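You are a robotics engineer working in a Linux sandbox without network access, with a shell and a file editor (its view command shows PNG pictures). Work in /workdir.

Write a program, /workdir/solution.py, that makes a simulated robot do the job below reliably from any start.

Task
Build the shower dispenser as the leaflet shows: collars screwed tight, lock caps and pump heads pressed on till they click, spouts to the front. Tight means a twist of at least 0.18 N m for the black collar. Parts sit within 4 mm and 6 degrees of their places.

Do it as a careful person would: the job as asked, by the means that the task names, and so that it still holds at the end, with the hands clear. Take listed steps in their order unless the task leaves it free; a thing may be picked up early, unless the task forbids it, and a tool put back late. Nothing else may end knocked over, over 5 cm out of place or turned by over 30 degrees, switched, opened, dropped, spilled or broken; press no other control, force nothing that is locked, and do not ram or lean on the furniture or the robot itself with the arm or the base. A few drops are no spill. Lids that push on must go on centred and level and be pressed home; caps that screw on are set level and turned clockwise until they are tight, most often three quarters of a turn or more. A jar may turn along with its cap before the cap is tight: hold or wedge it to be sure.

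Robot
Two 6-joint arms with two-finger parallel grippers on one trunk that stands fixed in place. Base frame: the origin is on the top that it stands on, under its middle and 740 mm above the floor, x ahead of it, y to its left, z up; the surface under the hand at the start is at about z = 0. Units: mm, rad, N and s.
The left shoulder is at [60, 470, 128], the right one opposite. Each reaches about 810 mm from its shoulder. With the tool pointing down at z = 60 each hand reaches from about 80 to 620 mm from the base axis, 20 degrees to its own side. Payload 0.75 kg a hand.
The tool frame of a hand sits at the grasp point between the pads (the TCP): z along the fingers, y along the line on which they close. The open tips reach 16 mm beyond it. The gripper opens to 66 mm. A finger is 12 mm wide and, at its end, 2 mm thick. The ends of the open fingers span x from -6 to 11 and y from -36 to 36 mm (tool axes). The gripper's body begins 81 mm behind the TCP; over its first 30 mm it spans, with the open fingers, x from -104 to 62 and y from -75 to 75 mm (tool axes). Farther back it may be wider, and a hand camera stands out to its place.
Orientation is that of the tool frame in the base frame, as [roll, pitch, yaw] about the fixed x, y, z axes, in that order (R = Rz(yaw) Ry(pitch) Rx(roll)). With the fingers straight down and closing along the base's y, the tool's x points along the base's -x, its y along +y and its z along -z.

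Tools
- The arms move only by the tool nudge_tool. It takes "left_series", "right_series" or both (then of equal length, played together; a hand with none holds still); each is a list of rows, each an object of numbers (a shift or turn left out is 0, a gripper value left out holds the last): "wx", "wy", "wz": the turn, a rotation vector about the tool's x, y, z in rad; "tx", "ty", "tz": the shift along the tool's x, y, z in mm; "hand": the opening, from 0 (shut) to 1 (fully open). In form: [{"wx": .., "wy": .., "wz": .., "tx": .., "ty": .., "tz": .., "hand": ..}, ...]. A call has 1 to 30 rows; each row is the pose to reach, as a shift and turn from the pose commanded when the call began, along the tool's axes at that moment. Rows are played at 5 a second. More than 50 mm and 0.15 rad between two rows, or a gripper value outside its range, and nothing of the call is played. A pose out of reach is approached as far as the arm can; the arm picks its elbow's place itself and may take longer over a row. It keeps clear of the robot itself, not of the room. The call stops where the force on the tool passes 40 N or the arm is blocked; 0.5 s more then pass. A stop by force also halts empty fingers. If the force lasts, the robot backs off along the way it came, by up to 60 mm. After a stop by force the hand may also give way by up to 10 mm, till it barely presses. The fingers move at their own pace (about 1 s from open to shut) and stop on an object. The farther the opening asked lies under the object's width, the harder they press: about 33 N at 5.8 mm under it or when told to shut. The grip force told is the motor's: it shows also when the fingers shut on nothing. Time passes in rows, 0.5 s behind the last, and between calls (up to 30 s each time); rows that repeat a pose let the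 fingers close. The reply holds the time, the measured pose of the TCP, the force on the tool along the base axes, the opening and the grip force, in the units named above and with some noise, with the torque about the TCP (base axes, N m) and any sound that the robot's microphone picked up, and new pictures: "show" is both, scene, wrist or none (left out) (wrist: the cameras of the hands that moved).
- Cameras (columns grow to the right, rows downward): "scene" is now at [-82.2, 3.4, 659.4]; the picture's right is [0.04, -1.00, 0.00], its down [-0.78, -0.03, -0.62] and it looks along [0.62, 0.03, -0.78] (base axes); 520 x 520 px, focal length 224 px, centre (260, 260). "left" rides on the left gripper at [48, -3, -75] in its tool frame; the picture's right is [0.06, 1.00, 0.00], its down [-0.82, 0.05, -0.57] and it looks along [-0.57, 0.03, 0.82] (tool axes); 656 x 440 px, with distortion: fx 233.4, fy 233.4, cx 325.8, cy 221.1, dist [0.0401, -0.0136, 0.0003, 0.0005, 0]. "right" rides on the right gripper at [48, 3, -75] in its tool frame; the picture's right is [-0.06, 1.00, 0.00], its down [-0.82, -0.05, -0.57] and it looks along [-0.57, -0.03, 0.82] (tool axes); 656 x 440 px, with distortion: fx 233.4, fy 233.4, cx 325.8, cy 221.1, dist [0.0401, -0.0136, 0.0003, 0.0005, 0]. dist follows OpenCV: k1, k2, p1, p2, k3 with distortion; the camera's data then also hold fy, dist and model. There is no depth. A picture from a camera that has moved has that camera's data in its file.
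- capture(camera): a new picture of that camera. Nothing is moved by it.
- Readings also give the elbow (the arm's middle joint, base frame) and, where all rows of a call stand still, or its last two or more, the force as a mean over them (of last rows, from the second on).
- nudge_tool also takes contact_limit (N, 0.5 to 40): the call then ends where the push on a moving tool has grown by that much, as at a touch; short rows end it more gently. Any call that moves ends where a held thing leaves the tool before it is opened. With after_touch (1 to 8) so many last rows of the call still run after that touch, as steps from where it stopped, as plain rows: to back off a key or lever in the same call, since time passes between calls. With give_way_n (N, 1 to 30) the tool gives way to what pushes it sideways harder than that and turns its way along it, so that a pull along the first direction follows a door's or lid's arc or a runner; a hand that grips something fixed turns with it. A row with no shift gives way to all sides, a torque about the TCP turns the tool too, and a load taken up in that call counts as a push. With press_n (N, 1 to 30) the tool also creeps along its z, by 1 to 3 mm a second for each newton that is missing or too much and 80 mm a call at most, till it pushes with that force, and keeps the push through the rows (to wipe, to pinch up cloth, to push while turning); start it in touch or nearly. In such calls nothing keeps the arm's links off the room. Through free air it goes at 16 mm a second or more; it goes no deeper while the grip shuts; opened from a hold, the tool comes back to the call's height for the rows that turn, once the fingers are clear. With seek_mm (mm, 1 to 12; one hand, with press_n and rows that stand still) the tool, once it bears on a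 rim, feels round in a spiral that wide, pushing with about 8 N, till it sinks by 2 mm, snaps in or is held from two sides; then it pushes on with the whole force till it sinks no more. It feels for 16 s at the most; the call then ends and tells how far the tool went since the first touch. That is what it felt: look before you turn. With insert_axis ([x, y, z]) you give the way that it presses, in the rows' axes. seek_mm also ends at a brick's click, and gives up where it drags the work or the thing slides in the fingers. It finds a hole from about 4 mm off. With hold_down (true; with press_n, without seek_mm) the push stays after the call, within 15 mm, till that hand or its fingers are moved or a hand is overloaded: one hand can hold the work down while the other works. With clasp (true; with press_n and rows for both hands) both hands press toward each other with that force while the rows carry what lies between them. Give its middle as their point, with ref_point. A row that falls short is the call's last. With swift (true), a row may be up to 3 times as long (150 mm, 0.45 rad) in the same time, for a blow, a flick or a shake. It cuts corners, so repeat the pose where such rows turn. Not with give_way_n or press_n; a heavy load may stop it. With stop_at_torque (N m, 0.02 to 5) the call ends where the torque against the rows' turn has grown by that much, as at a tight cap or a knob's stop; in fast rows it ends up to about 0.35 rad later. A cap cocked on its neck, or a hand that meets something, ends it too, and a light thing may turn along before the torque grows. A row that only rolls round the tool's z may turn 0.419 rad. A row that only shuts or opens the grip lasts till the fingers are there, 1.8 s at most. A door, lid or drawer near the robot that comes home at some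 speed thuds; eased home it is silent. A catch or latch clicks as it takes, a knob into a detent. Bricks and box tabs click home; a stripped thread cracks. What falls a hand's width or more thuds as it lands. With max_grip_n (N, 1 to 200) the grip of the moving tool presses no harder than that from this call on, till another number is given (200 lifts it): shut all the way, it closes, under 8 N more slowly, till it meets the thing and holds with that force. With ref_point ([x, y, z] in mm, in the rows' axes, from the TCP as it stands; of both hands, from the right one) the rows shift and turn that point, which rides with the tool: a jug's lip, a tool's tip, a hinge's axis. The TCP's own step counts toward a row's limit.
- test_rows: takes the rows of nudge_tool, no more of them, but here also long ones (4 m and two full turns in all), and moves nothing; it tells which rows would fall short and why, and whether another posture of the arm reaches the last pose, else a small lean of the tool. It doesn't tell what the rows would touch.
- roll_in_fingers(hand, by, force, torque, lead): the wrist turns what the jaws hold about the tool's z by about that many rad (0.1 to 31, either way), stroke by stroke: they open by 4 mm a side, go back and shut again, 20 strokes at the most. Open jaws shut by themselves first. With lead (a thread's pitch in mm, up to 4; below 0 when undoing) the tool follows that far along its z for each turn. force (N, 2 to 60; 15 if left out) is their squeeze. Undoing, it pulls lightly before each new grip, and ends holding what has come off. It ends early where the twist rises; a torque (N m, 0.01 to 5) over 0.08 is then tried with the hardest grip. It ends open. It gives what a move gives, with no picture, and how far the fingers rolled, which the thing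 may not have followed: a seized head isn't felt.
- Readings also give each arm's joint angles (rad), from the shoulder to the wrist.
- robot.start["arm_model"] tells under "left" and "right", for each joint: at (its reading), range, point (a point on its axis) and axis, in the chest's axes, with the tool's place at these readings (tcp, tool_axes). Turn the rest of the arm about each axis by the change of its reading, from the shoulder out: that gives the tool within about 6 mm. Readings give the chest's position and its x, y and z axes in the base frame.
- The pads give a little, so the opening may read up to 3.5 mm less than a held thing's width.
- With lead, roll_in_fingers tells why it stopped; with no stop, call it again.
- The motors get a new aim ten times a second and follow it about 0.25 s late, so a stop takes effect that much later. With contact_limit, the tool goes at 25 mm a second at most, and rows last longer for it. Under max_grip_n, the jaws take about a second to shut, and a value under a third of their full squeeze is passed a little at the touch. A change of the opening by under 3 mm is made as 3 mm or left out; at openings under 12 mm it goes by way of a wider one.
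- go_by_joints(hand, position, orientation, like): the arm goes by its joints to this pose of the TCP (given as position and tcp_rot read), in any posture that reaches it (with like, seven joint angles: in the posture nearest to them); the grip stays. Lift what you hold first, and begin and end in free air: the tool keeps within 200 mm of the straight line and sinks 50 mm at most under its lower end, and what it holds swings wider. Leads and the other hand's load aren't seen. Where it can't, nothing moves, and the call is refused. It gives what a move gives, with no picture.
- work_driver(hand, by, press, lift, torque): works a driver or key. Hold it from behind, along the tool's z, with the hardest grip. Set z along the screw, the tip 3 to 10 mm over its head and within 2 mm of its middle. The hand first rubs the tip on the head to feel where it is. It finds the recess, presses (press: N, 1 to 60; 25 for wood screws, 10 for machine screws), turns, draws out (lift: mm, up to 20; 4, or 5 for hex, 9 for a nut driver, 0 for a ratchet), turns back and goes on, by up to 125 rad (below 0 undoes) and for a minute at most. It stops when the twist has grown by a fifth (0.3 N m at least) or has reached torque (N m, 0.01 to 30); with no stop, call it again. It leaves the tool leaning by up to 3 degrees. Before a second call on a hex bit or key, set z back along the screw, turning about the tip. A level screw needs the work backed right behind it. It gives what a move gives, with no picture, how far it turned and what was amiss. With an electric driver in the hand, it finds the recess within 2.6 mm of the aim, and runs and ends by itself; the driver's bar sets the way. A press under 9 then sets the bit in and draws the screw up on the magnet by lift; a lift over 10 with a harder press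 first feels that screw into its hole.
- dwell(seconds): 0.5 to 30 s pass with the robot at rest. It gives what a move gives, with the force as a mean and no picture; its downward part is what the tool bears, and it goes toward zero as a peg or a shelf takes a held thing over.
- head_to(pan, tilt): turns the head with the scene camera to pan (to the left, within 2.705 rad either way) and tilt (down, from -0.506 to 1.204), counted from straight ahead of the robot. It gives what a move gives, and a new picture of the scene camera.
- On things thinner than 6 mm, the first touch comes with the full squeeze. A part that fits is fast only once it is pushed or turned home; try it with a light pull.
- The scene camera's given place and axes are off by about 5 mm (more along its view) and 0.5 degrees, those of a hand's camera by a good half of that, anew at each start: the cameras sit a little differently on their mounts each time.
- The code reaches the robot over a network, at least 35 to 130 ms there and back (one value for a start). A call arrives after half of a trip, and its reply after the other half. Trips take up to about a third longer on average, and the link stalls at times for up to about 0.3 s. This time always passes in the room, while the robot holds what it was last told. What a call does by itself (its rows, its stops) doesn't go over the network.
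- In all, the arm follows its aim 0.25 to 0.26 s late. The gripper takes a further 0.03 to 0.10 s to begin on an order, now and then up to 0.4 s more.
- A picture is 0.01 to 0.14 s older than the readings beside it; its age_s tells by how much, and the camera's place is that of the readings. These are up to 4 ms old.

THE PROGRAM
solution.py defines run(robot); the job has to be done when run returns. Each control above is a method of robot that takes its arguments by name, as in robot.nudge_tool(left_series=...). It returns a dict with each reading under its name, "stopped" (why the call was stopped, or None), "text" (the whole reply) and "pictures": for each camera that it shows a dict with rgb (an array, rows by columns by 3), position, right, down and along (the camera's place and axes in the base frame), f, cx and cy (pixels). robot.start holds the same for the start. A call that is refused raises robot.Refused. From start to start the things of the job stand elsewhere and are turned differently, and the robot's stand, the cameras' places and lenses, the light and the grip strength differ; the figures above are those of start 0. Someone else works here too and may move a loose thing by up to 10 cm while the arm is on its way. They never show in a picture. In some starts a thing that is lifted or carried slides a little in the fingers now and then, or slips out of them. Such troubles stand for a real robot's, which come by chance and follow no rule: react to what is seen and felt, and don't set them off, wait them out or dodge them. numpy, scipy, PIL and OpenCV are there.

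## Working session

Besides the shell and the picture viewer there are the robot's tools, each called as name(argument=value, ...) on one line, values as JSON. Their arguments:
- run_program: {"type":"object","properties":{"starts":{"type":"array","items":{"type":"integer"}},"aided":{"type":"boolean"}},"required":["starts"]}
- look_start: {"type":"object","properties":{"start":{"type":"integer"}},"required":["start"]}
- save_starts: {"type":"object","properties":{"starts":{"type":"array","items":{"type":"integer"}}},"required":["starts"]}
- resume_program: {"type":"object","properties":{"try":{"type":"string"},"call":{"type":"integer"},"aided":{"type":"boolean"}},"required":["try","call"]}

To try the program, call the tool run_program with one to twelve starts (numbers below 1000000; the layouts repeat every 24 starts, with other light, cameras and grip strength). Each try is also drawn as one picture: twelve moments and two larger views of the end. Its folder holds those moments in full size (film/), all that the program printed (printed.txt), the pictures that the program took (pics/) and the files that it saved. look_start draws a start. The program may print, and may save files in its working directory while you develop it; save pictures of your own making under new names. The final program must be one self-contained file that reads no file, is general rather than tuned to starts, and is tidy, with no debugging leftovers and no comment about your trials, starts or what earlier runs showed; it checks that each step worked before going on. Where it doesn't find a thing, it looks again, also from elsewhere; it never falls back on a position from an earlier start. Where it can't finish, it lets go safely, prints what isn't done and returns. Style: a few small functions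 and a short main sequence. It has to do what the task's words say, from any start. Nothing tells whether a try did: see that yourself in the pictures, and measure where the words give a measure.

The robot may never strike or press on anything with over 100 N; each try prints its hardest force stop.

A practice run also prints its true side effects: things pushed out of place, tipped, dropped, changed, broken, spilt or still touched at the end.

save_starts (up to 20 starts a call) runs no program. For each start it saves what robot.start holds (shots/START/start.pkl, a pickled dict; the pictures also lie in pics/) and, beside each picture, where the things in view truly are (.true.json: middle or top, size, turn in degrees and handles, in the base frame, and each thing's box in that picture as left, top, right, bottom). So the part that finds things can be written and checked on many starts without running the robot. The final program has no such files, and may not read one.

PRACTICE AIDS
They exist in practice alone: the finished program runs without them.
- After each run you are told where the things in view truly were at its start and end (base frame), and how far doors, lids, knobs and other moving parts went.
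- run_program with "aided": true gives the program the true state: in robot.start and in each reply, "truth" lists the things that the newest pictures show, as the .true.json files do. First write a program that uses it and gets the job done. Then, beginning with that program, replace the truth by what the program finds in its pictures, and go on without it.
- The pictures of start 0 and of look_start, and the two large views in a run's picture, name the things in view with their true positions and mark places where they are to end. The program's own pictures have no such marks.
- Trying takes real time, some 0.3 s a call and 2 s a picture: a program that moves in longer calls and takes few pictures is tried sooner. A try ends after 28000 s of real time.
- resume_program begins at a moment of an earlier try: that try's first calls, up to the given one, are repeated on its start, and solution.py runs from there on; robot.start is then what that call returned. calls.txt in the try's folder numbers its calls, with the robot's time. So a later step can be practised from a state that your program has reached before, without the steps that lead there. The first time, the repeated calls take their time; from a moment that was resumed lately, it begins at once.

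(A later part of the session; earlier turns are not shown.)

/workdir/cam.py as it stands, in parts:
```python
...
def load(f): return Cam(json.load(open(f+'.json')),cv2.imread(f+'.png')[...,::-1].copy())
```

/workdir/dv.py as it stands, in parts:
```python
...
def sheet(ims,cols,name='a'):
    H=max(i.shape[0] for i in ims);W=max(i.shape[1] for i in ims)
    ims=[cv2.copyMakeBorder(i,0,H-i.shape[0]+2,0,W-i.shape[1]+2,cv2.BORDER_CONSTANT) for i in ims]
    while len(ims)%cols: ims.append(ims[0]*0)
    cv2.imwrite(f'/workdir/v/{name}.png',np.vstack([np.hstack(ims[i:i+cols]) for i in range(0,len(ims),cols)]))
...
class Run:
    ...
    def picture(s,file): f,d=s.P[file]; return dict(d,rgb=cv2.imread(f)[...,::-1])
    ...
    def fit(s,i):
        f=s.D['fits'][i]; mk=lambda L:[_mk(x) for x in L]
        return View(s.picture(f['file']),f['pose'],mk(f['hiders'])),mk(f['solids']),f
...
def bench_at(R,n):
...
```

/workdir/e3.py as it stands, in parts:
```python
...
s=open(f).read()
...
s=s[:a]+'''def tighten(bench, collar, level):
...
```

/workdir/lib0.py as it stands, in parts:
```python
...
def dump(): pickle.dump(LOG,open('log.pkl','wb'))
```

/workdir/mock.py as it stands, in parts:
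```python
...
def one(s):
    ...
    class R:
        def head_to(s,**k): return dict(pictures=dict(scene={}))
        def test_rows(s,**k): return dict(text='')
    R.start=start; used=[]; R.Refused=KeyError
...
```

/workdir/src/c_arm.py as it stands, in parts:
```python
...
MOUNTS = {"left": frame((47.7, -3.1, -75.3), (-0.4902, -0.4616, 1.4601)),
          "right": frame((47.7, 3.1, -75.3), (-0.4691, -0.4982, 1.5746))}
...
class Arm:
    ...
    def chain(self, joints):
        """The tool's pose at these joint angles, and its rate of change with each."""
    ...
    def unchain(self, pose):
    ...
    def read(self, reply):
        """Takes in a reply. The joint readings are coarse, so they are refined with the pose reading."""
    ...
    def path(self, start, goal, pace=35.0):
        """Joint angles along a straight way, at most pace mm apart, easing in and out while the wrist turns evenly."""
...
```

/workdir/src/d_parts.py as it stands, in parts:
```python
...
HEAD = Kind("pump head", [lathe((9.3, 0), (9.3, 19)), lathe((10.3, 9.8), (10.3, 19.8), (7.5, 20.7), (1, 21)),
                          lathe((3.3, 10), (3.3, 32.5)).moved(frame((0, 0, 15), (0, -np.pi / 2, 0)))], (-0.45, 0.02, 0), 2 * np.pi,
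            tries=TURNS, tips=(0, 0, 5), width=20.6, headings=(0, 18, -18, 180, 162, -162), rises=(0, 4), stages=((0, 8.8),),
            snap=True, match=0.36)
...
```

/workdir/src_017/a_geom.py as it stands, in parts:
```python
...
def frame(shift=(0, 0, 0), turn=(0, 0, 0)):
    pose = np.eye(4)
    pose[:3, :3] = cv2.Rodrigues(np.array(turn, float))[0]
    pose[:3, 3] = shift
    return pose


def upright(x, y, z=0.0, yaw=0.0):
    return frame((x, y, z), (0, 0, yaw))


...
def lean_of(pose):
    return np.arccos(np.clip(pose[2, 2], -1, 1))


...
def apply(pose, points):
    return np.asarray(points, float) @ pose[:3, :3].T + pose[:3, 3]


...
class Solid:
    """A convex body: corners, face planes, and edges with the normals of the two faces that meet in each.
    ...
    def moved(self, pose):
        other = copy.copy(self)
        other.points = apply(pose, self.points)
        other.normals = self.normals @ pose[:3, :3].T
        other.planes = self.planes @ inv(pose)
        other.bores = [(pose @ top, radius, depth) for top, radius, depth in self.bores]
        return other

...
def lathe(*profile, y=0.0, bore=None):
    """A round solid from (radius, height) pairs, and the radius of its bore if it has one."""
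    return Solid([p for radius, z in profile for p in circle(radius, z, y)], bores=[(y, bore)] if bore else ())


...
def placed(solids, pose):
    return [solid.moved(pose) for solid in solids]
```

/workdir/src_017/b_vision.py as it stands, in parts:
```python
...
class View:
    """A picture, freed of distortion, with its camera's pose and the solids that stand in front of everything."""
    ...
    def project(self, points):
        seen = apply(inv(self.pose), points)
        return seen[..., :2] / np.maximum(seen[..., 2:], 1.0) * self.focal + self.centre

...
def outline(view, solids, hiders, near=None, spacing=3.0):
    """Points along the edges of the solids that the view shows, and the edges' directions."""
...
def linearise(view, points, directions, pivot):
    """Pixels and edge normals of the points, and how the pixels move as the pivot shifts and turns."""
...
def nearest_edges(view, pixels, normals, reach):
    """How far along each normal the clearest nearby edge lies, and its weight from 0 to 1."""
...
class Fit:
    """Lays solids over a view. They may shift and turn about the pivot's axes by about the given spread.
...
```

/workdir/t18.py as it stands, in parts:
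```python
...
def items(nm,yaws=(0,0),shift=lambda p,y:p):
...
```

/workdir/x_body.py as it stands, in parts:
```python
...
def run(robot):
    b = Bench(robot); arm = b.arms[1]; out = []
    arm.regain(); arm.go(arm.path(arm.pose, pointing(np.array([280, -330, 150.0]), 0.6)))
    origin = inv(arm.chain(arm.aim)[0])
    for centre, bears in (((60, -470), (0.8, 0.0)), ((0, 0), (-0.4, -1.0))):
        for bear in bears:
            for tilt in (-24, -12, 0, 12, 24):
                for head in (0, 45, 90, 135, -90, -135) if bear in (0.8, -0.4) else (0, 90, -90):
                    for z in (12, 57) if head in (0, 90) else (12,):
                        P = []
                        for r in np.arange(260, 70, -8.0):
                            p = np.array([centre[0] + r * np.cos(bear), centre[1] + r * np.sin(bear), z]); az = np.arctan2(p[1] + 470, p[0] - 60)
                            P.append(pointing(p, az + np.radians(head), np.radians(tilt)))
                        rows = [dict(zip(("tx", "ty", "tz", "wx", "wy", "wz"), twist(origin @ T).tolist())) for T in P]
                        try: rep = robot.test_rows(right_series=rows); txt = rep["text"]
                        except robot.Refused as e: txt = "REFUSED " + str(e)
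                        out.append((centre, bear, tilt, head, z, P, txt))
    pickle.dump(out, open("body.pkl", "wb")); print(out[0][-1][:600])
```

View /workdir/v/a.png

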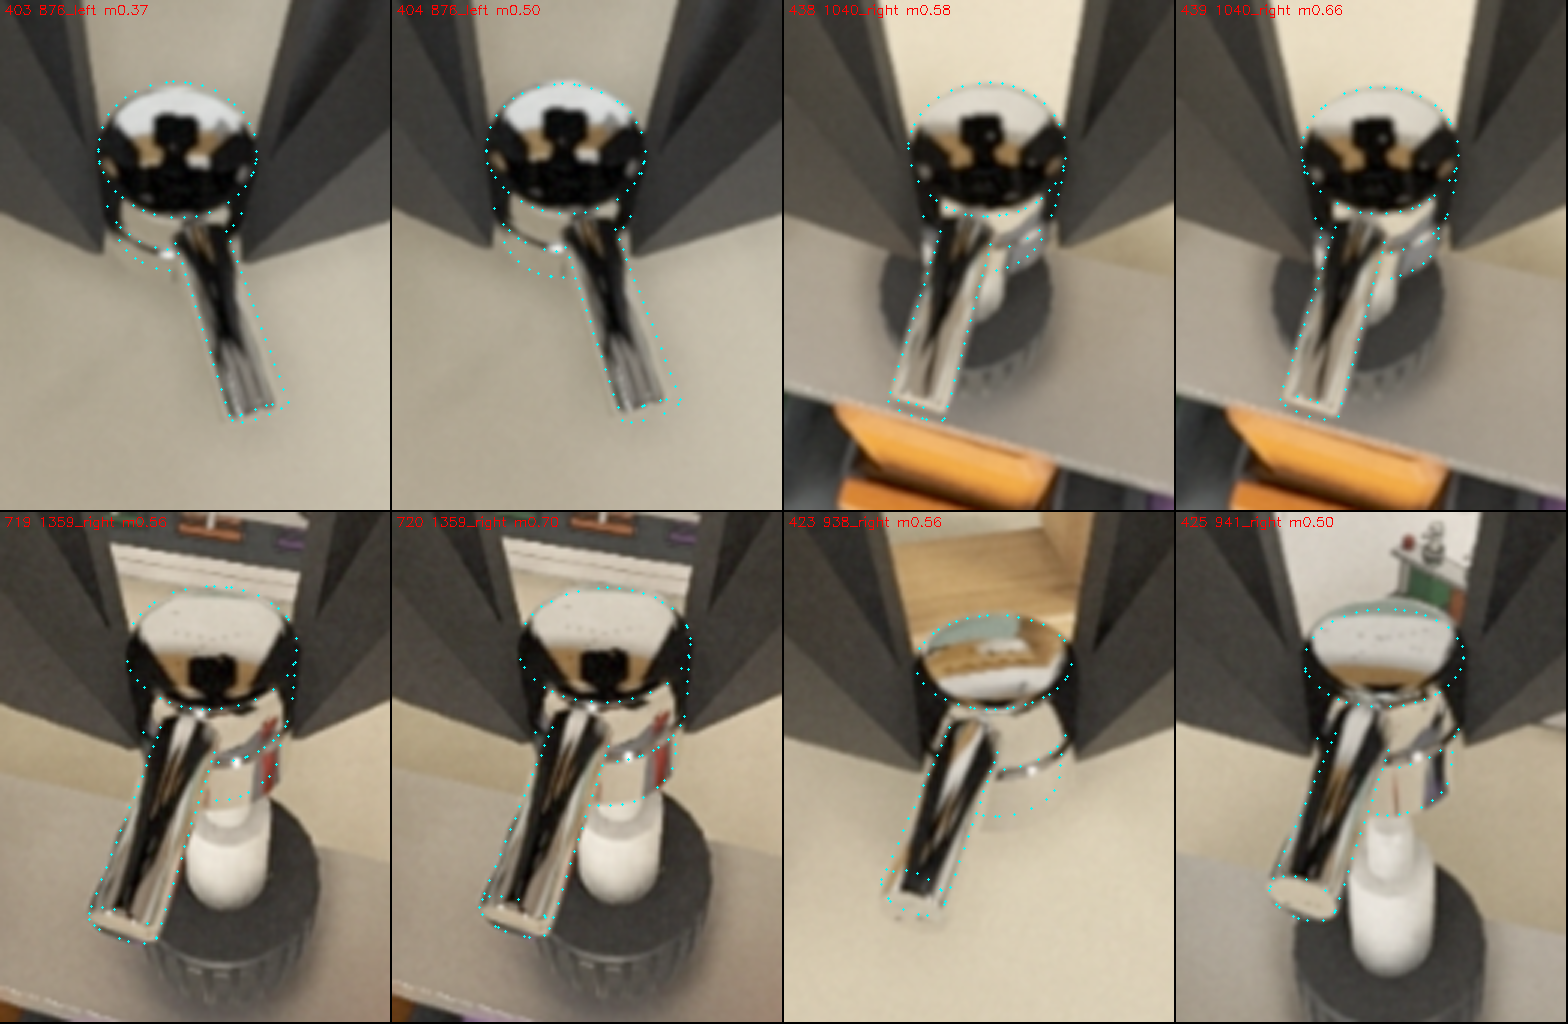

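```bash
cd /workdir && sed -n 30,146p src/a_geom.py | grep -v '^\s*$' | head -120; sed -n 1,60p src/b_vision.py | grep -v '^\s*$'; cat src/e_find.py | grep -v '^\s*$'
```

```text
def frame(shift=(0, 0, 0), turn=(0, 0, 0)):
    pose = np.eye(4)
    pose[:3, :3] = cv2.Rodrigues(np.array(turn, float))[0]
    pose[:3, 3] = shift
    return pose
def upright(x, y, z=0.0, yaw=0.0):
    return frame((x, y, z), (0, 0, yaw))
def raised(pose, height):
    return upright(0, 0, height) @ pose
def twist(pose):
    """The shift and the rotation vector of a pose."""
    return np.r_[pose[:3, 3], Rotation.from_matrix(pose[:3, :3]).as_rotvec()]
def gap(pose, goal):
    """The shift and the turn, along the base axes, that lead from a pose to the goal."""
    return np.r_[goal[:3, 3] - pose[:3, 3], twist(goal @ inv(pose))[3:]]
def shifted(pose, step):
    moved = frame(turn=step[3:]) @ pose
    moved[:3, 3] = pose[:3, 3] + step[:3]
    return moved
def yaw_of(pose):
    return np.arctan2(pose[1, 0] - pose[0, 1], pose[0, 0] + pose[1, 1])
def lean_of(pose):
    return np.arccos(np.clip(pose[2, 2], -1, 1))
def wrap(angle, period=2 * np.pi):
    return (angle + period / 2) % period - period / 2
def apply(pose, points):
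    return np.asarray(points, float) @ pose[:3, :3].T + pose[:3, 3]
def grid(area, step):
    return np.array([(x, y, 0) for x in np.arange(*area[0], step) for y in np.arange(*area[1], step)])
class Solid:
    """A convex body: corners, face planes, and edges with the normals of the two faces that meet in each.
    Lines are further edges that show from above; a body may be lines alone. Bores run through it along z,
    each given by its y and its radius.
    """
    def __init__(self, points=(), lines=(), bores=()):
        self.points, self.planes = np.reshape(points, (-1, 3)).astype(float), np.zeros((0, 4))
        self.bores = [(frame((0, y, self.points[:, 2].max())), radius, np.ptp(self.points[:, 2])) for y, radius in bores]
        self.edges, self.normals = np.zeros((0, 2), int), np.zeros((0, 2, 3))
        if len(points):
            hull = ConvexHull(self.points)
            normals = hull.equations[:, :3]
            rows = np.array([(face[k - 1], face[k - 2], i, j) for i, face in enumerate(hull.simplices)
                             for k, j in enumerate(hull.neighbors[i]) if i < j and normals[i] @ normals[j] < 0.9999])
            self.planes, self.edges, self.normals = np.unique(hull.equations.round(5), axis=0), rows[:, :2], normals[rows[:, 2:]]
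        for line in [*lines, *(apply(top, circle(radius, 0)) for top, radius, _ in self.bores)]:
            self.edges = np.vstack([self.edges, len(self.points) + np.arange(len(line) - 1)[:, None] + (0, 1)])
            self.normals = np.vstack([self.normals, np.tile([[0, 0, 1], [0, 0, -1]], (len(line) - 1, 1, 1))])
            self.points = np.vstack([self.points, line])
    def moved(self, pose):
        other = copy.copy(self)
        other.points = apply(pose, self.points)
        other.normals = self.normals @ pose[:3, :3].T
        other.planes = self.planes @ inv(pose)
        other.bores = [(pose @ top, radius, depth) for top, radius, depth in self.bores]
        return other
    def distance(self, points):
        return (points @ self.planes[:, :3].T + self.planes[:, 3]).max(-1)
    def hides(self, eye, points, margin=0.7):
        if not len(self.planes):
            return np.zeros(len(points), bool)
        rate = (points - eye) @ self.planes[:, :3].T + 1e-9
        meets = (margin - self.planes[:, 3] - self.planes[:, :3] @ eye) / rate
        hidden = np.where(rate < 0, meets, 0).max(1) < np.where(rate > 0, meets, 1).min(1).clip(max=1)
        for top, radius, depth in self.bores:
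            start, ends = apply(inv(top), eye), apply(inv(top), points)
            shares = (np.array([0 * ends[:, 2], ends[:, 2].clip(-depth)]) - start[2]) / (ends[:, 2] - start[2] + 1e-9)
            hidden &= norm(start[:2] + shares[..., None] * (ends - start)[:, :2], axis=2).max(0) > radius - margin
        return hidden
def circle(radius, z, y=0.0):
    return [(radius * np.cos(a), y + radius * np.sin(a), z) for a in np.linspace(0, 2 * np.pi, 29)]
def rounded_square(half, radius, z):
    corner = [(half - radius + radius * np.cos(a), half - radius + radius * np.sin(a), z) for a in np.linspace(0, np.pi / 2, 4)]
    return [point for k in range(4) for point in apply(upright(0, 0, 0, k * np.pi / 2), corner)]
def lathe(*profile, y=0.0, bore=None):
    """A round solid from (radius, height) pairs, and the radius of its bore if it has one."""
    return Solid([p for radius, z in profile for p in circle(radius, z, y)], bores=[(y, bore)] if bore else ())
def block(x, y, z, bores=()):
    return Solid(list(itertools.product(x, y, z)), bores=bores)
def placed(solids, pose):
    return [solid.moved(pose) for solid in solids]
# ---------------------------------------------------------------- outlines in pictures
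class View:
    """A picture, freed of distortion, with its camera's pose and the solids that stand in front of everything."""
    def __init__(self, picture, pose=None, hiders=()):
        self.focal, self.centre = picture["f"], np.array([picture["cx"], picture["cy"]])
        lens = np.array([[self.focal, 0, self.centre[0]], [0, self.focal, self.centre[1]], [0, 0, 1]])
        rgb = np.asarray(picture["rgb"], np.float32)
        self.size = np.array(rgb.shape[1::-1])
        maps = cv2.initUndistortRectifyMap(lens, np.array(picture.get("dist", [0] * 5), float), None, lens,
                                           rgb.shape[1::-1], cv2.CV_32FC1)
        self.rgb = cv2.GaussianBlur(cv2.remap(rgb, *maps, cv2.INTER_CUBIC, borderMode=cv2.BORDER_REPLICATE), (0, 0), 0.6)
        self.grain = 0.6 + np.median(norm(self.rgb[2:] - self.rgb[:-2], axis=2))
        logs = np.log(self.rgb.clip(0) + 12)
        self.tones = logs[..., [1, 0, 2]] - logs[..., 1:2] * np.float32([0, 1, 1])
        if pose is None:
            axes = Rotation.from_matrix(np.array([picture[k] for k in ("right", "down", "along")]).T)
            pose = frame(picture["position"], axes.as_rotvec())
        self.picture, self.pose, self.hiders = picture, pose, list(hiders)
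        self.table, self.paints = self.table_tone(), {}
    def project(self, points):
        seen = apply(inv(self.pose), points)
        return seen[..., :2] / np.maximum(seen[..., 2:], 1.0) * self.focal + self.centre
    def inside(self, pixels, border=8):
        return ((pixels > border) & (pixels < self.size - border)).all(-1)
    def pick(self, image, pixels):
        at = np.rint(pixels).astype(int).clip(0, self.size - 1)
        return image[at[..., 1], at[..., 0]]
    def table_tone(self):
        """The tone of the brighter part of the picture's share that looks down."""
        pixels = grid(((8, self.size[0]), (8, self.size[1])), 12)[:, :2]
        rays = np.c_[(pixels - self.centre) / self.focal, np.ones(len(pixels))] @ self.pose[:3, :3].T
        tones = self.pick(self.tones, pixels[rays[:, 2] <= np.median(rays[:, 2])])
        return np.median(tones[tones[:, 0] >= np.percentile(tones[:, 0], 40)], axis=0)
    def paint(self, kind):
        """How well each pixel agrees with the kind's colour; None for grey and shiny kinds."""
        if kind not in self.paints:
            self.paints[kind] = likeness(self.tones - self.table, kind) if norm(kind.tone) > 0.7 else None
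        return self.paints[kind]
    @cached_property
    def ridges(self):
        """For each of eight directions, how clearly each pixel lies on an edge that faces that way."""
        dx, dy = (cv2.Sobel(self.rgb, cv2.CV_32F, *d, scale=0.25) for d in ((1, 0), (0, 1)))
        slopes = [norm(np.float32(np.cos(a)) * dx + np.float32(np.sin(a)) * dy, axis=2) for a in np.arange(8) * np.pi / 8]
        return np.array([cv2.GaussianBlur((s - slopes[k - 4]).clip(0) / (s + np.float32(5 * self.grain)), (0, 0), 1.2)
                         for k, s in enumerate(slopes)])
def likeness(contrast, kind):
    """How well colour contrasts agree with the kind's, from 0 to 1."""
    weights = np.float32([kind.shade, 1, 1])
# ---------------------------------------------------------------- finding things in a view
TABLE = ((0, 620), (-640, 640))
def colour_scores(view, kind, pose, shifts):
    """How clearly a patch of the kind's colour and size shows on the table at the pose, for each of the shifts."""
    low, high = kind.solids[0].points.min(0), kind.solids[0].points.max(0)
    spokes = np.vstack([np.diag(high - low) * side for side in (0.46, -0.46)])
    ends = view.project(shifts[:, None] + apply(pose, (low + high) / 2 + spokes))
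    middle = ends.mean(1, keepdims=True)
    ellipse = np.linalg.cholesky((ends - middle).transpose(0, 2, 1) @ (ends - middle) / 2 + 0.5 * np.eye(2))
    pattern = np.array(circle(0.45, 0)[:-1:4] + circle(0.85, 0)[:-1:2] + circle(1.8, 0)[:-1])[:, :2]
    tones = view.pick(view.tones, middle + pattern @ ellipse.transpose(0, 2, 1)) - view.table
    bare = (norm(tones[:, 21:, 1:], axis=2) < 0.075) & (tones[:, 21:, 0] > -0.6)
    tones[..., 0] -= (tones[:, 21:, 0] * bare).sum(1, keepdims=True) / (bare.sum(1, keepdims=True) + 1e-3)
    like = likeness(tones, kind)
    return (like[:, :21].mean(1) - like[:, 21:].mean(1)) * np.minimum(1, bare.mean(1) / kind.bare) * view.inside(middle[:, 0])
def proposals(view, kind, area, known, count):
    """The poses within the area that look most like the kind by colour, and are neither behind nor in known solids."""
    body = kind.solids[0].points
    short, long = np.sort(np.ptp(body, axis=0)[:2])
    shifts = grid(area, np.clip(short / 5, 3.5, 15))
    yaws = np.radians(range(-30, 31, 10)) if long > 1.5 * short else [0.0]
    scores = np.array([colour_scores(view, kind, upright(0, 0, kind.rest, yaw), shifts) for yaw in yaws])
    best, found = scores.max(0), []
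    while len(found) < count and best.max() > 0.04:
        i = best.argmax()
        pose = upright(*shifts[i, :2], kind.rest, yaws[scores[:, i].argmax()])
        hidden = any(solid.hides(view.pose[:3, 3], apply(pose, [body.mean(0)]))[0] for solid in [*known, *view.hiders])
        if not hidden and all(solid.distance(pose[:3, 3]) > 3 for solid in known):
            found.append(pose)
        best[norm(shifts - shifts[i], axis=1) < np.clip(short, 20, 50)] = 0
    return found
def fit_standing(view, kind, pose, known, close):
    """The best fit of a thing that stands about at the pose, however it is turned, and its pose then."""
    slack = np.clip(np.ptp(kind.solids[0].points, axis=0).max() / 12, 5 if close else 3, 20)
    paint, stand = (view.paint(kind), kind.stand) if close else (None, ())
    def fitted(start, share):
        spread = (slack * share, slack * share, 0.2 if close and kind is HEAD else 1.2 if close else 0.7, 0.003, 0.003, 0.11 * share * bool(kind.period) + 1e-4)
        fit = Fit(view, placed(kind.solids, start), start, spread, known + placed(stand, start), paint)
        return fit, fit.move @ start
    _, pose = max((fitted(pose @ upright(x, y, 0, yaw), 1) for x, y, yaw in kind.tries), key=lambda pair: pair[0].match)
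    return fitted(pose, 0.4)
def shine(view, head):
    """How strongly light and dark mix on the crown of a pump head, which mirrors the room."""
    crown = apply(head, [point for radius in (2, 5, 8) for point in circle(radius, 20)])
    return np.ptp(np.percentile(view.pick(view.tones, view.project(crown))[:, 0], (10, 90)))
def along_spout(view, head):
    """A pump head's pose, turned to where its spout shows: that has the table's colour, but is streaked lengthwise."""
    across = np.arange(-7, 7.1, 0.5)
    strip = [[(x, y, 15.5) for y in across] for x in np.arange(-31, -13, 1.5)]
    poses = [upright(*head[:3, 3], yaw) for yaw in np.radians(np.arange(0, 360, 1.5))]
    pixels = np.vstack([view.project(apply(pose, strip)) for pose in poses]).astype(np.float32)
    profiles = cv2.remap(view.rgb, pixels, None, cv2.INTER_LINEAR).reshape(len(poses), 3, 4, len(across), 3).mean(2)
    slopes = norm(profiles[:, :, 2:] - profiles[:, :, :-2], axis=3)
    streaks = slopes / (slopes + 25 * view.grain)
    left, right, beside = (streaks[..., columns].mean(2) for columns in (slice(7, 13), slice(14, 20), np.abs(across[1:-1]) > 4))
    return poses[(np.minimum(left, right) - beside).mean(1).argmax()]
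def spot(view, kind, known, guess=None):
    """The likeliest pose of such a thing, near the guess if there is one, and how well its outline matches there."""
    close, found = guess is not None, [(0.0, 0.0, None)]
    area = guess[:2, 3:] + (-125, 125) if close else TABLE
    for pose in proposals(view, kind, area, known, 3 if close else 6) + [guess] * close:
        fit, pose = fit_standing(view, kind, pose, known, close)
        match, colour = fit.match * fit.count / (fit.count + 12), colour_scores(view, kind, pose, np.zeros((1, 3)))[0]
        if close and kind is HEAD:
            pose, fit.fill = along_spout(view, pose), min(shine(view, pose), 1) ** 2.5
        if fit.fill > 0.33 and (colour > 0.05 or norm(kind.tone[1:]) < 0.3):
            far = norm(gap(guess, pose)[:2]) / 120 if close else 0
            score = np.sqrt(max(colour, 0) + 0.1) * (0.15 + match ** 2) * (0.2 + max(fit.fill - fit.spill, 0))
            found.append((score / (1 + far ** 2), match, pose))
    return max(found, key=lambda entry: entry[0])[1:]
```

```bash
cd /workdir && cat > t85.py <<'EOF'
from dv import *
import dv
# gather in-hand pictures of heads before any contact, with the pose in the fingers that the grip gave
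def pose_of(S):
    A=np.vstack([s.points for s in HEAD.solids]); B=np.vstack([s.points for s in S]); 
    r=Rotation.align_vectors(B-B.mean(0),A-A.mean(0))[0]; T=frame(turn=r.as_rotvec()); T[:3,3]=B.mean(0)-r.apply(A.mean(0)); return T
out=[]
for run in sorted(glob.glob('runs/017_*')+glob.glob('runs/019_*')):
    R=Run(os.path.basename(run)); k=9; last=None
    for i,f in enumerate(R.D['fits']):
        if not f['who'].startswith('in_hand') or f['file']==last or len(f['solids'])!=3: continue
        if len(f['solids'][2][0])!=58 or len(f['solids'][1][0])!=116: continue
        last=f['file']; v,S,_=R.fit(i)
        if 'take' in f['who']: k=0; rel=inv(f['pose'])@pose_of(S); piv=inv(f['pose'])@f['pivot']; hid=placed(v.hiders[-4:],inv(f['pose']))
        if k<3: out.append(dict(run=run[-2:],i=i,k=k,pic=R.picture(f['file']),rel=rel,piv=piv,hid=[s.points for s in hid],tilt=round(np.degrees(lean_of(f['pose']@inv(MOUNTS['left']))))))
        k+=1
pickle.dump(out,open('heads.pkl','wb')); print(len(out))
EOF
export OMP_NUM_THREADS=1 OPENBLAS_NUM_THREADS=1; python3 t85.py
cat > t86.py <<'EOF'
from dv import *
from multiprocessing import Pool
D=[d for d in pickle.load(open('heads.pkl','rb')) if d['k']>0]
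def shape(p):
    return [lathe((p['r0'],p['z0']),(p['r0'],19)),lathe((p['r1'],p['z1']),(p['r1'],p['z2']),(7.5,p['z2']+p['dz']),(1,p['z2']+p['dz']+.3)),
            lathe((p['rs'],10),(p['re'],p['L'])).moved(frame((0,0,p['zs']),(0,-np.pi/2-p['a'],0)))]
P=dict(r0=9.3,z0=0,r1=10.3,z1=9.8,z2=19.8,dz=.9,rs=3.3,re=3.3,L=32.5,zs=15,a=0)
V=[View(d['pic'],np.eye(4),[Solid(h) for h in d['hid']]) for d in D]
for v in V: v.ridges
def one(a):
    j,p=a; d,v=D[j],V[j]; S=placed(shape(p),d['rel'])
    f=Fit(v,S,d['piv'],(1.5,.25,.6,.003,.003,.04))
    pts,dirs=outline(v,placed(S,f.move),[]); px,nr,_=linearise(v,pts,dirs,d['piv']); o,c=nearest_edges(v,px,nr,1.5)
    return np.mean(c*np.exp(-o**2/.5)),f.match,*f.step
if __name__=='__main__':
  with Pool(2) as pool:
    def score(p): r=np.array(pool.map(one,[(j,p) for j in range(len(D))])); return r[:,0].mean(),r
    best,r=score(P); print(len(D),best,r.mean(0),r.std(0),flush=True)
    for sc in (1,1,.5):
        for k,st in dict(L=.6,zs=.6,a=.03,z0=.6,z1=.6,z2=.4,r0=.25,r1=.2,rs=.2,re=.2,dz=.5).items():
            for sg in (-1,1):
                ok=False
                while True:
                    q=dict(P); q[k]=round(q[k]+sg*st*sc,3); s,rr=score(q)
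                    if s<=best: break
                    P,best,r,ok=q,s,rr,True
                if ok: break
        print(P,best,r.mean(0),r.std(0),flush=True)
EOF
time timeout 570 python3 t86.py
```

```text
177
118 0.3331349974711439 [ 0.33  0.57 -0.06 -0.02 -0.    0.    0.    0.  ] [0.06 0.07 0.7  0.09 0.33 0.   0.   0.02]
{'r0': 9.3, 'z0': -1.2, 'r1': 10.3, 'z1': 9.8, 'z2': 20.2, 'dz': 1.9, 'rs': 3.9, 're': 3.3, 'L': 31.9, 'zs': 14.4, 'a': 0} 0.3653694640661304 [ 0.37  0.64 -0.67  0.01  0.21 -0.   -0.   -0.  ] [0.07 0.11 0.67 0.08 0.42 0.   0.   0.02]
{'r0': 9.3, 'z0': -1.2, 'r1': 10.5, 'z1': 9.2, 'z2': 20.2, 'dz': 1.9, 'rs': 3.9, 're': 3.5, 'L': 31.9, 'zs': 14.4, 'a': 0} 0.3729619983374924 [ 0.37  0.65 -0.54  0.01  0.03 -0.   -0.   -0.  ] [0.07 0.1  0.7  0.08 0.41 0.   0.   0.02]
{'r0': 9.8, 'z0': -1.8, 'r1': 10.5, 'z1': 9.5, 'z2': 20.2, 'dz': 1.9, 'rs': 3.8, 're': 3.6, 'L': 32.2, 'zs': 14.4, 'a': 0.015} 0.3992033244758631 [ 0.4   0.68 -0.28  0.01 -0.07 -0.   -0.   -0.  ] [0.08 0.12 0.64 0.09 0.44 0.   0.   0.02]
real	1m25.635s
user	2m37.847s
sys	0m1.830s
```

```bash
cd /workdir && cat > t87.py <<'EOF'
from dv import *
D=pickle.load(open('heads.pkl','rb'))
sel=[d for d in D if d['k']==2 and d['run'] in ('51','58','64','63')]
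print([(d['run'],d['i'],d['tilt']) for d in sel])
ims=[]
for d in sel:
    if (d['run'],) and abs(d['tilt']-180)>20:
        v=View(d['pic'],np.eye(4)); c=v.project(apply(d['rel'],(-8,0,10))).astype(int)
        im=d['pic']['rgb'][c[1]-70:c[1]+60,c[0]-50:c[0]+50,::-1][::-1,::-1]
        ims.append(cv2.resize((255*(im/255)**.8).astype(np.uint8),None,fx=5,fy=5,interpolation=cv2.INTER_CUBIC))
sheet(ims[:3],3)
EOF
python3 t87.py
```

```text
[('51', 409, 175), ('51', 437, 145), ('51', 544, 154), ('51', 581, 174), ('58', 415, 149), ('58', 457, 179), ('58', 501, 179), ('63', 404, 164), ('63', 429, 156), ('63', 454, 180), ('63', 464, 180), ('64', 512, 157), ('64', 561, 179), ('64', 658, 180), ('64', 713, 168), ('64', 723, 163)]
```

View /workdir/v/a.png

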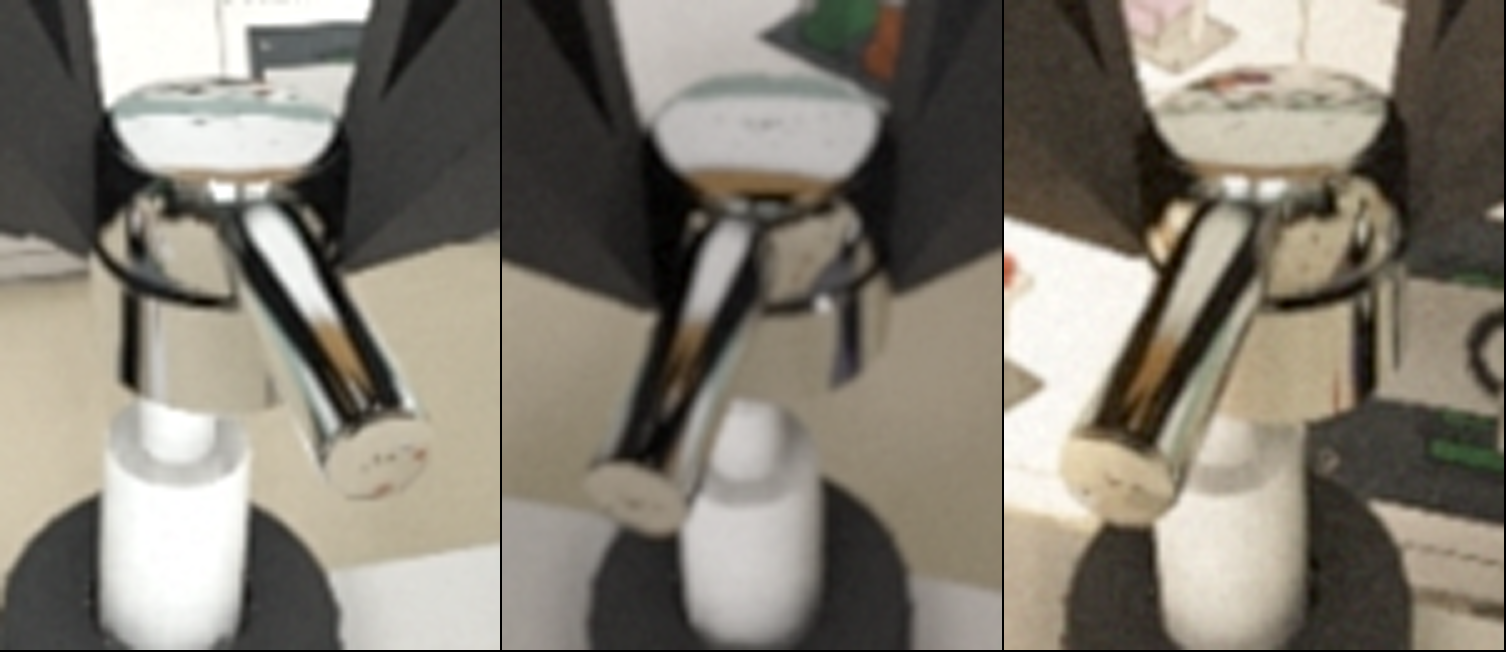

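```bash
cd /workdir && export OMP_NUM_THREADS=1 OPENBLAS_NUM_THREADS=1; python3 - <<'EOF'
s=open('t86.py').read()
a=s.index('def shape'); b=s.index('V=[')
s=s[:a]+'''def shape(p):
    return placed([lathe((p['r0'],0),(p['r0'],19)),lathe((p['r1'],p['z1']),(p['r1'],p['z2']),(p['rt'],p['z2']+p['dz'])),
            lathe((p['rs'],10),(p['rs'],p['L'])).moved(frame((0,0,p['zs']),(0,-np.pi/2,0)))],upright(p['x'],0,p['z']))
P=dict(r0=10.4,r1=10.5,z1=10,z2=20.2,dz=.8,rt=9,rs=3.5,L=32.5,zs=15,x=0,z=0)
'''+s[b:]
s=s.replace("dict(L=.6,zs=.6,a=.03,z0=.6,z1=.6,z2=.4,r0=.25,r1=.2,rs=.2,re=.2,dz=.5)","dict(x=.4,z=.4,L=.6,zs=.6,z1=.6,z2=.4,r0=.2,r1=.2,rs=.2,dz=.4,rt=.6)").replace("(1,1,.5)","(1,1,.5,.5)")
s+='''
    def pitch(j):
        d,v=D[j],V[j]; S=placed(shape(P),d['rel']); n,f=(Fit(v,S,d['piv'],sp) for sp in ((1.2,.25,.1,.003,.003,.04),(3,.25,.25,.003,.05,.08))); return np.degrees(f.step[4]),f.match-n.match,n.step[0],d['tilt']
    r=np.array([pitch(j) for j in range(len(D))])
    for lo,hi in ((140,160),(160,173),(173,181)): q=r[(r[:,3]>lo)&(r[:,3]<=hi)]; print(len(q),q.mean(0),q.std(0),np.abs(q).max(0))
'''
open('t86.py','w').write(s)
EOF
time timeout 570 python3 t86.py
```

```text
118 0.35224149204658567 [ 0.35  0.61 -0.21  0.   -0.13  0.   -0.    0.  ] [0.06 0.09 0.62 0.08 0.36 0.   0.   0.02]
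{'r0': 10.4, 'r1': 10.3, 'z1': 9.4, 'z2': 20.2, 'dz': 1.2, 'rt': 9, 'rs': 3.7, 'L': 32.5, 'zs': 15, 'x': 0, 'z': -0.4} 0.39353151144054643 [ 0.39  0.68 -0.13 -0.    0.08 -0.   -0.    0.  ] [0.07 0.1  0.6  0.07 0.44 0.   0.   0.02]
{'r0': 10.4, 'r1': 10.3, 'z1': 9.4, 'z2': 20.6, 'dz': 0.8, 'rt': 9, 'rs': 3.7, 'L': 32.5, 'zs': 15, 'x': -0.4, 'z': -0.4} 0.3950975281898129 [ 0.4   0.67  0.06 -0.03 -0.01  0.   -0.    0.  ] [0.07 0.11 0.58 0.09 0.44 0.   0.   0.02]
{'r0': 10.4, 'r1': 10.3, 'z1': 9.1, 'z2': 20.6, 'dz': 0.8, 'rt': 9, 'rs': 3.7, 'L': 32.5, 'zs': 14.7, 'x': -0.2, 'z': -0.4} 0.39883797052328585 [ 0.4   0.68 -0.04 -0.02 -0.02 -0.   -0.    0.  ] [0.07 0.11 0.6  0.08 0.44 0.   0.   0.02]
{'r0': 10.4, 'r1': 10.3, 'z1': 9.1, 'z2': 20.6, 'dz': 0.8, 'rt': 9, 'rs': 3.7, 'L': 32.5, 'zs': 14.7, 'x': -0.2, 'z': -0.4} 0.39883797052328585 [ 0.4   0.68 -0.04 -0.02 -0.02 -0.   -0.    0.  ] [0.07 0.11 0.6  0.08 0.44 0.   0.   0.02]
16 [ -1.2    0.03   0.82 153.06] [1.09 0.05 0.47 3.91] [  4.06   0.14   1.59 157.  ]
46 [ -0.63   0.01  -0.12 167.39] [1.11 0.03 0.5  1.74] [  4.44   0.11   1.2  169.  ]
56 [ -0.58   0.03  -0.19 178.39] [1.48 0.06 0.65 1.91] [  3.65   0.21   1.54 180.  ]
real	1m23.969s
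user	2m32.960s
sys	0m1.512s
```

```bash
cd /workdir && cat > t88.py <<'EOF'
from dv import *
R=Run(sys.argv[1]); a,b=int(sys.argv[2]),int(sys.argv[3])
bn=bench_at(R,a); arm=bn.arms[1]
aim=[m['aim'] for m in R.D['moves'] if m['side']=='right' and m['n']<=a][-1]
for n in range(a,b+1):
    name,kw,r=R.D['calls'][n-1]
    if name!='test_rows': continue
    S=kw['right_series']; e=S[-1]; T=arm.chain(aim)[0]@frame([e[k] for k in('tx','ty','tz')],[e[k] for k in('wx','wy','wz')])
    print(n,len(S),T[:3,3].round(),'z',T[:3,2],'x',T[:3,0],np.degrees(arm.unchain(T)).round(),r['text'][:int(sys.argv[4])].replace('\n',' '))
EOF
python3 t88.py 019_start48 979 999 170 | head -20; grep -n "test_rows" -A12 mock.py | head -40
```

```text
980 11 [ 125. -360.   15.] z [ 0.04 -0.18 -0.98] x [ 0.25 -0.95  0.18] [ 69.  -9. 146.  -7.  52. -31.] right hand would fall short: row 8, 9, 10, 11 (row 8: the arm would meet the robot's body; short by 28.0 mm and 0.0 rad; no clear posture reaches the last pose from here)
981 11 [ 125. -360.   19.] z [ 0.04 -0.18 -0.98] x [ 0.25 -0.95  0.18] [ 69. -10. 146.  -7.  54. -31.] right hand would fall short: row 8, 9, 10, 11 (row 8: the arm would meet the robot's body; short by 25.0 mm and 0.0 rad; no clear posture reaches the last pose from here)
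982 10 [ 121. -354.   16.] z [-0.01  0.03 -1.  ] x [-0.74 -0.68 -0.01] [ 60. -18. 150.   2.  46.  16.] right hand would fall short: row 7, 8, 9, 10 (row 7: the arm would meet the robot's body; short by 27.0 mm and 0.0 rad; no clear posture reaches the last pose from here; 
983 10 [ 121. -354.   16.] z [-0.01  0.03 -1.  ] x [-0.84 -0.54 -0.01] [ 60. -18. 150.   2.  46.  26.] right hand would fall short: row 7, 8, 9, 10 (row 7: the arm would meet the robot's body; short by 28.0 mm and 0.0 rad; no clear posture reaches the last pose from here)
984 10 [ 121. -354.   16.] z [-0.01  0.03 -1.  ] x [-0.92 -0.38 -0.  ] [ 60. -18. 150.   2.  46.  36.] right hand would fall short: row 7, 8, 9, 10 (row 7: the arm would meet the robot's body; short by 28.0 mm and 0.0 rad; no clear posture reaches the last pose from here)
985 10 [ 125. -351.   16.] z [-0.18 -0.09 -0.98] x [-0.83 -0.53  0.2 ] [ 53.  -6. 144.   7.  53.  17.] right hand would fall short: row 7, 8, 9, 10 (row 7: the arm would meet the robot's body; short by 26.0 mm and 0.0 rad; no clear posture reaches the last pose from here; 
986 10 [ 124. -351.   16.] z [-0.16 -0.12 -0.98] x [-0.72 -0.66  0.2 ] [ 56.  -6. 143.   5.  53.  10.] right hand would fall short: row 7, 8, 9, 10 (row 7: the arm would meet the robot's body; short by 24.0 mm and 0.0 rad; no clear posture reaches the last pose from here; 
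987 10 [ 126. -351.   16.] z [-0.2  -0.05 -0.98] x [-0.9  -0.38  0.2 ] [ 51.  -7. 144.   9.  53.  23.] right hand would fall short: row 7, 8, 9, 10 (row 7: the arm would meet the robot's body; short by 27.0 mm and 0.0 rad; no clear posture reaches the last pose from here)
988 10 [ 121. -354.   20.] z [-0.01  0.03 -1.  ] x [-0.74 -0.68 -0.01] [ 60. -19. 150.   2.  48.  16.] right hand would fall short: row 7, 8, 9, 10 (row 7: the arm would meet the robot's body; short by 23.0 mm and 0.0 rad; no clear posture reaches the last pose from here)
989 10 [ 125. -349.   15.] z [-0.3  -0.25 -0.92] x [-0.67 -0.62  0.39] [ 54.   5. 137.   6.  61.   7.] right hand would fall short: row 7, 8, 9, 10 (row 7: the arm would meet the robot's body; short by 23.0 mm and 0.0 rad; another posture of the arm reaches the last pose)
990 10 [ 121. -354.   20.] z [-0.01  0.03 -1.  ] x [-0.84 -0.54 -0.01] [ 60. -19. 150.   2.  48.  26.] right hand would fall short: row 7, 8, 9, 10 (row 7: the arm would meet the robot's body; short by 24.0 mm and 0.0 rad; no clear posture reaches the last pose from here)
991 10 [ 121. -354.   20.] z [-0.01  0.03 -1.  ] x [-0.92 -0.38  0.  ] [ 60. -19. 150.   2.  48.  36.] right hand would fall short: row 7, 8, 9, 10 (row 7: the arm would meet the robot's body; short by 24.0 mm and 0.0 rad; no clear posture reaches the last pose from here)
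992 10 [ 125. -351.   20.] z [-0.18 -0.09 -0.98] x [-0.83 -0.53  0.2 ] [ 53.  -7. 143.   7.  54.  17.] right hand would fall short: row 7, 8, 9, 10 (row 7: the arm would meet the robot's body; short by 22.0 mm and 0.0 rad; no clear posture reaches the last pose from here)
993 10 [ 124. -351.   20.] z [-0.16 -0.11 -0.98] x [-0.72 -0.66  0.2 ] [ 56.  -7. 143.   5.  55.  10.] right hand would fall short: row 7, 8, 9, 10 (row 7: the arm would meet the robot's body; short by 19.0 mm and 0.0 rad; no clear posture reaches the last pose from here; 
994 10 [ 126. -351.   20.] z [-0.2  -0.05 -0.98] x [-0.9  -0.38  0.2 ] [ 51.  -8. 144.   8.  54.  23.] right hand would fall short: row 7, 8, 9, 10 (row 7: the arm would meet the robot's body; short by 23.0 mm and 0.0 rad; no clear posture reaches the last pose from here)
995 10 [ 126. -350.   15.] z [-0.34 -0.2  -0.92] x [-0.77 -0.5   0.4 ] [ 50.   4. 137.   9.  61.  11.] right hand would fall short: row 7, 8, 9, 10 (row 7: the arm would meet the robot's body; short by 26.0 mm and 0.0 rad; no clear posture reaches the last pose from here; 
996 10 [ 127. -350.   15.] z [-0.38 -0.13 -0.92] x [-0.85 -0.35  0.4 ] [ 46.   3. 138.  12.  60.  16.] right hand would fall short: row 7, 8, 9, 10 (row 7: the arm would meet the robot's body; short by 27.0 mm and 0.0 rad; no clear posture reaches the last pose from here; 
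997 10 [ 125. -349.   19.] z [-0.3  -0.25 -0.92] x [-0.67 -0.62  0.39] [ 54.   4. 136.   6.  62.   7.] right hand would fall short: row 7, 8, 9, 10 (row 7: the arm would meet the robot's body; short by 19.0 mm and 0.0 rad; another posture of the arm reaches the last pose)
998 10 [ 126. -350.   19.] z [-0.34 -0.2  -0.92] x [-0.77 -0.5   0.4 ] [ 50.   3. 137.   9.  62.  12.] right hand would fall short: row 7, 8, 9, 10 (row 7: the arm would meet the robot's body; short by 22.0 mm and 0.0 rad; no clear posture reaches the last pose from here; 
999 10 [ 127. -350.   19.] z [-0.38 -0.13 -0.92] x [-0.85 -0.35  0.4 ] [ 46.   2. 138.  12.  61.  16.] right hand would fall short: row 7, 8, 9, 10 (row 7: the arm would meet the robot's body; short by 23.0 mm and 0.0 rad; no clear posture reaches the last pose from here)
33:        def test_rows(s,**k): return dict(text='')
34-    R.start=start; used=[]; R.Refused=KeyError
35-    def spot(view,kind,known,guess=None):
36-        if guess is not None: return .9,guess
37-        for i,(k,T) in enumerate(L):
38-            if k is kind and i not in used: used.append(i); return .9,T
39-        return 0,None
40-    def play(A,aims,opening=None,**k):
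41-        N[0]+=1; N[1]+=len(A.rows(aims)); A.aim=aims[-1]; A.reply=dict(stopped=None,text='',pictures={A.side:{}})
42-        if opening is not None: A.width=opening or cur[0].width
43-        return True
44-    def follow(A,path,push=0,free=True,**k):
45-        play(A,path); A.joints=path[-1]
```

```bash
cd /workdir && cat x_body.py; ls runs | grep 018; head -c 3500 runs/018*/printed.txt; python3 t88.py 019_start62 957 969 90 | head -14
```

```text
import pickle
def run(robot):
    b = Bench(robot); arm = b.arms[1]; out = []
    arm.regain(); arm.go(arm.path(arm.pose, pointing(np.array([280, -330, 150.0]), 0.6)))
    origin = inv(arm.chain(arm.aim)[0])
    for centre, bears in (((60, -470), (0.8, 0.0)), ((0, 0), (-0.4, -1.0))):
        for bear in bears:
            for tilt in (-24, -12, 0, 12, 24):
                for head in (0, 45, 90, 135, -90, -135) if bear in (0.8, -0.4) else (0, 90, -90):
                    for z in (12, 57) if head in (0, 90) else (12,):
                        P = []
                        for r in np.arange(260, 70, -8.0):
                            p = np.array([centre[0] + r * np.cos(bear), centre[1] + r * np.sin(bear), z]); az = np.arctan2(p[1] + 470, p[0] - 60)
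                            P.append(pointing(p, az + np.radians(head), np.radians(tilt)))
                        rows = [dict(zip(("tx", "ty", "tz", "wx", "wy", "wz"), twist(origin @ T).tolist())) for T in P]
                        try: rep = robot.test_rows(right_series=rows); txt = rep["text"]
                        except robot.Refused as e: txt = "REFUSED " + str(e)
                        out.append((centre, bear, tilt, head, z, P, txt))
    pickle.dump(out, open("body.pkl", "wb")); print(out[0][-1][:600])
018_start0
right hand would fall short: row 20, 21, 22, 23, 24 (row 20: the arm would meet the robot's body; short by 10.0 mm and 0.0 rad; no clear posture reaches the last pose from here)
958 10 [ 159. -376.   18.] z [-0.38 -0.12 -0.92] x [-0.84 -0.38  0.4 ] [ 34.   4. 137.   7.  62.   6.] right hand would fall short: row 7, 8, 9, 10 (row 7: the arm would meet the robot's body; 
959 12 [ 145. -371.   17.] z [ 0.02 -0.15 -0.99] x [ 0.24 -0.96  0.15] [ 58. -11. 146.  -7.  51. -42.] right hand would fall short: row 9, 10, 11, 12 (row 9: the arm would meet the robot's body
960 13 [ 143. -373.   16.] z [ 0.07 -0.12 -0.99] x [ 0.52 -0.84  0.14] [ 60. -14. 149.  -9.  50. -55.] right hand would fall short: row 10, 11, 12, 13 (row 10: the arm would meet the robot's bo
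961 11 [ 150. -371.   19.] z [-0.03  0.06 -1.  ] x [-0.07 -1.   -0.06] [ 42. -18. 150.   5.  47. -47.] right hand would fall short: row 8, 9, 10, 11 (row 8: the arm would meet the robot's body;
962 11 [ 146. -370.   17.] z [-0.04 -0.16 -0.99] x [-0.07 -0.99  0.16] [ 54.  -9. 145.  -4.  53. -29.] right hand would fall short: row 8, 9, 10, 11 (row 8: the arm would meet the robot's body;
963 12 [ 145. -371.   21.] z [ 0.02 -0.15 -0.99] x [ 0.24 -0.96  0.15] [ 58. -12. 146.  -7.  53. -42.] right hand would fall short: row 9, 10, 11, 12 (row 9: the arm would meet the robot's body
964 11 [ 150. -371.   23.] z [-0.03  0.06 -1.  ] x [-0.07 -1.   -0.06] [ 42. -19. 149.   5.  48. -47.] right hand would fall short: row 8, 9, 10, 11 (row 8: the arm would meet the robot's body;
965 13 [ 143. -373.   20.] z [ 0.07 -0.12 -0.99] x [ 0.53 -0.84  0.14] [ 60. -15. 148.  -9.  51. -56.] right hand would fall short: row 10, 11, 12, 13 (row 10: the arm would meet the robot's bo
966 11 [ 146. -369.   21.] z [-0.05 -0.15 -0.99] x [-0.07 -0.99  0.16] [ 54. -10. 144.  -4.  54. -30.] right hand would fall short: row 8, 9, 10, 11 (row 8: the arm would meet the robot's body;
967 16 [ 146. -376.   18.] z [ 0.07 -0.12 -0.99] x [-0.53  0.84 -0.14] [ 59. -15. 149.  -9.  50. 123.] right hand would fall short: row 3, 4, 5, 6, 7, 8, 9, 10, 11, 12, 13, 14, 15, 16 (row 3: t
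968 16 [ 146. -376.   22.] z [ 0.07 -0.12 -0.99] x [-0.53  0.84 -0.14] [ 59. -16. 148.  -9.  52. 122.] right hand would fall short: row 3, 4, 5, 6, 7, 8, 9, 10, 11, 12, 13, 14, 15, 16 (row 3: t
969 10 [ 159. -375.   22.] z [-0.38 -0.12 -0.92] x [-0.84 -0.38  0.4 ] [ 34.   3. 136.   7.  63.   6.] right hand would fall short: row 7, 8, 9, 10 (row 7: the arm would meet the robot's body; 
```

```bash
cd /workdir && cat > t89.py <<'EOF'
import pickle,re,numpy as np
out=pickle.load(open('runs/018_start0/body.pkl','rb'))
tab={}
for c,bear,tilt,head,z,P,txt in out:
    if c!=(60,-470): continue
    m=re.search(r'\(row (\d+): ([^;]*)',txt); r=260-8*(int(m.group(1))-1) if m else 0
    tab.setdefault((bear,z,head),[]).append('%d%s'%(r,'' if not m or 'body' in m.group(2) else '*'))
for k,v in tab.items(): print(k,v)
EOF
python3 t89.py; python3 - <<'EOF'
import cv2,glob
f=sorted(glob.glob('/workdir/runs/019_start48/film/*'))
print(f[:3],len(f))
EOF
./lg 019_start52 "TAKE|LOCATE pump head" 1368 1430 10 150; ./lg 019_start63 "TAKE|LOCATE pump head" 968 1030 10 150
```

```text
(0.8, 12, 0) ['108', '116', '164', '188', '204']
(0.8, 57, 0) ['124', '116', '124', '124', '148']
(0.8, 12, 45) ['140', '156', '164', '172', '196']
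(0.8, 12, 90) ['180', '180', '172', '180', '188']
(0.8, 57, 90) ['164', '164', '164', '164', '164']
(0.8, 12, 135) ['196', '180', '172', '156', '148']
(0.8, 12, -90) ['180', '180', '172', '180', '180']
(0.8, 12, -135) ['196', '172', '164', '148', '140']
(0.0, 12, 0) ['108', '124', '156', '180', '196']
(0.0, 57, 0) ['124', '116', '124', '124', '148']
(0.0, 12, 90) ['180', '180', '180', '180', '180']
(0.0, 57, 90) ['156', '156', '156', '164', '164']
(0.0, 12, -90) ['180', '180', '180', '180', '180']
['/workdir/runs/019_start48/film/00_0s.png', '/workdir/runs/019_start48/film/01_59s.png', '/workdir/runs/019_start48/film/02_143s.png'] 12
[1368 2530] TAKE TROUBLE no hand can get at the pump head
[1379 2580] LOCATE pump head (157.6 -368.5 -0.0 | 0.0 0.0 -34.5) [(717, 0.76), (718, 0.77), (719, 0.77)]
[1417 2591] LOCATE pump head (157.6 -368.5 -0.1 | 0.0 0.0 -33.0) [(720, 0.61), (721, 0.78)]
[1426 2604] TAKE pump head right-relay-long tilt 12 cost 0.4 w 41.2
[972 1720] LOCATE pump head (170.5 -335.4 -0.1 | 0.0 0.0 -31.5) [(443, 0.63), (444, 0.61), (445, 0.64)]
[1013 1730] LOCATE pump head (171.0 -336.1 -0.1 | 0.0 0.0 -30.0) [(446, 0.72), (447, 0.42), (448, 0.81), (449, 0.82)]
[1020 1741] TAKE pump head right-relay-long tilt 0 cost 0.0 w 41.0
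```

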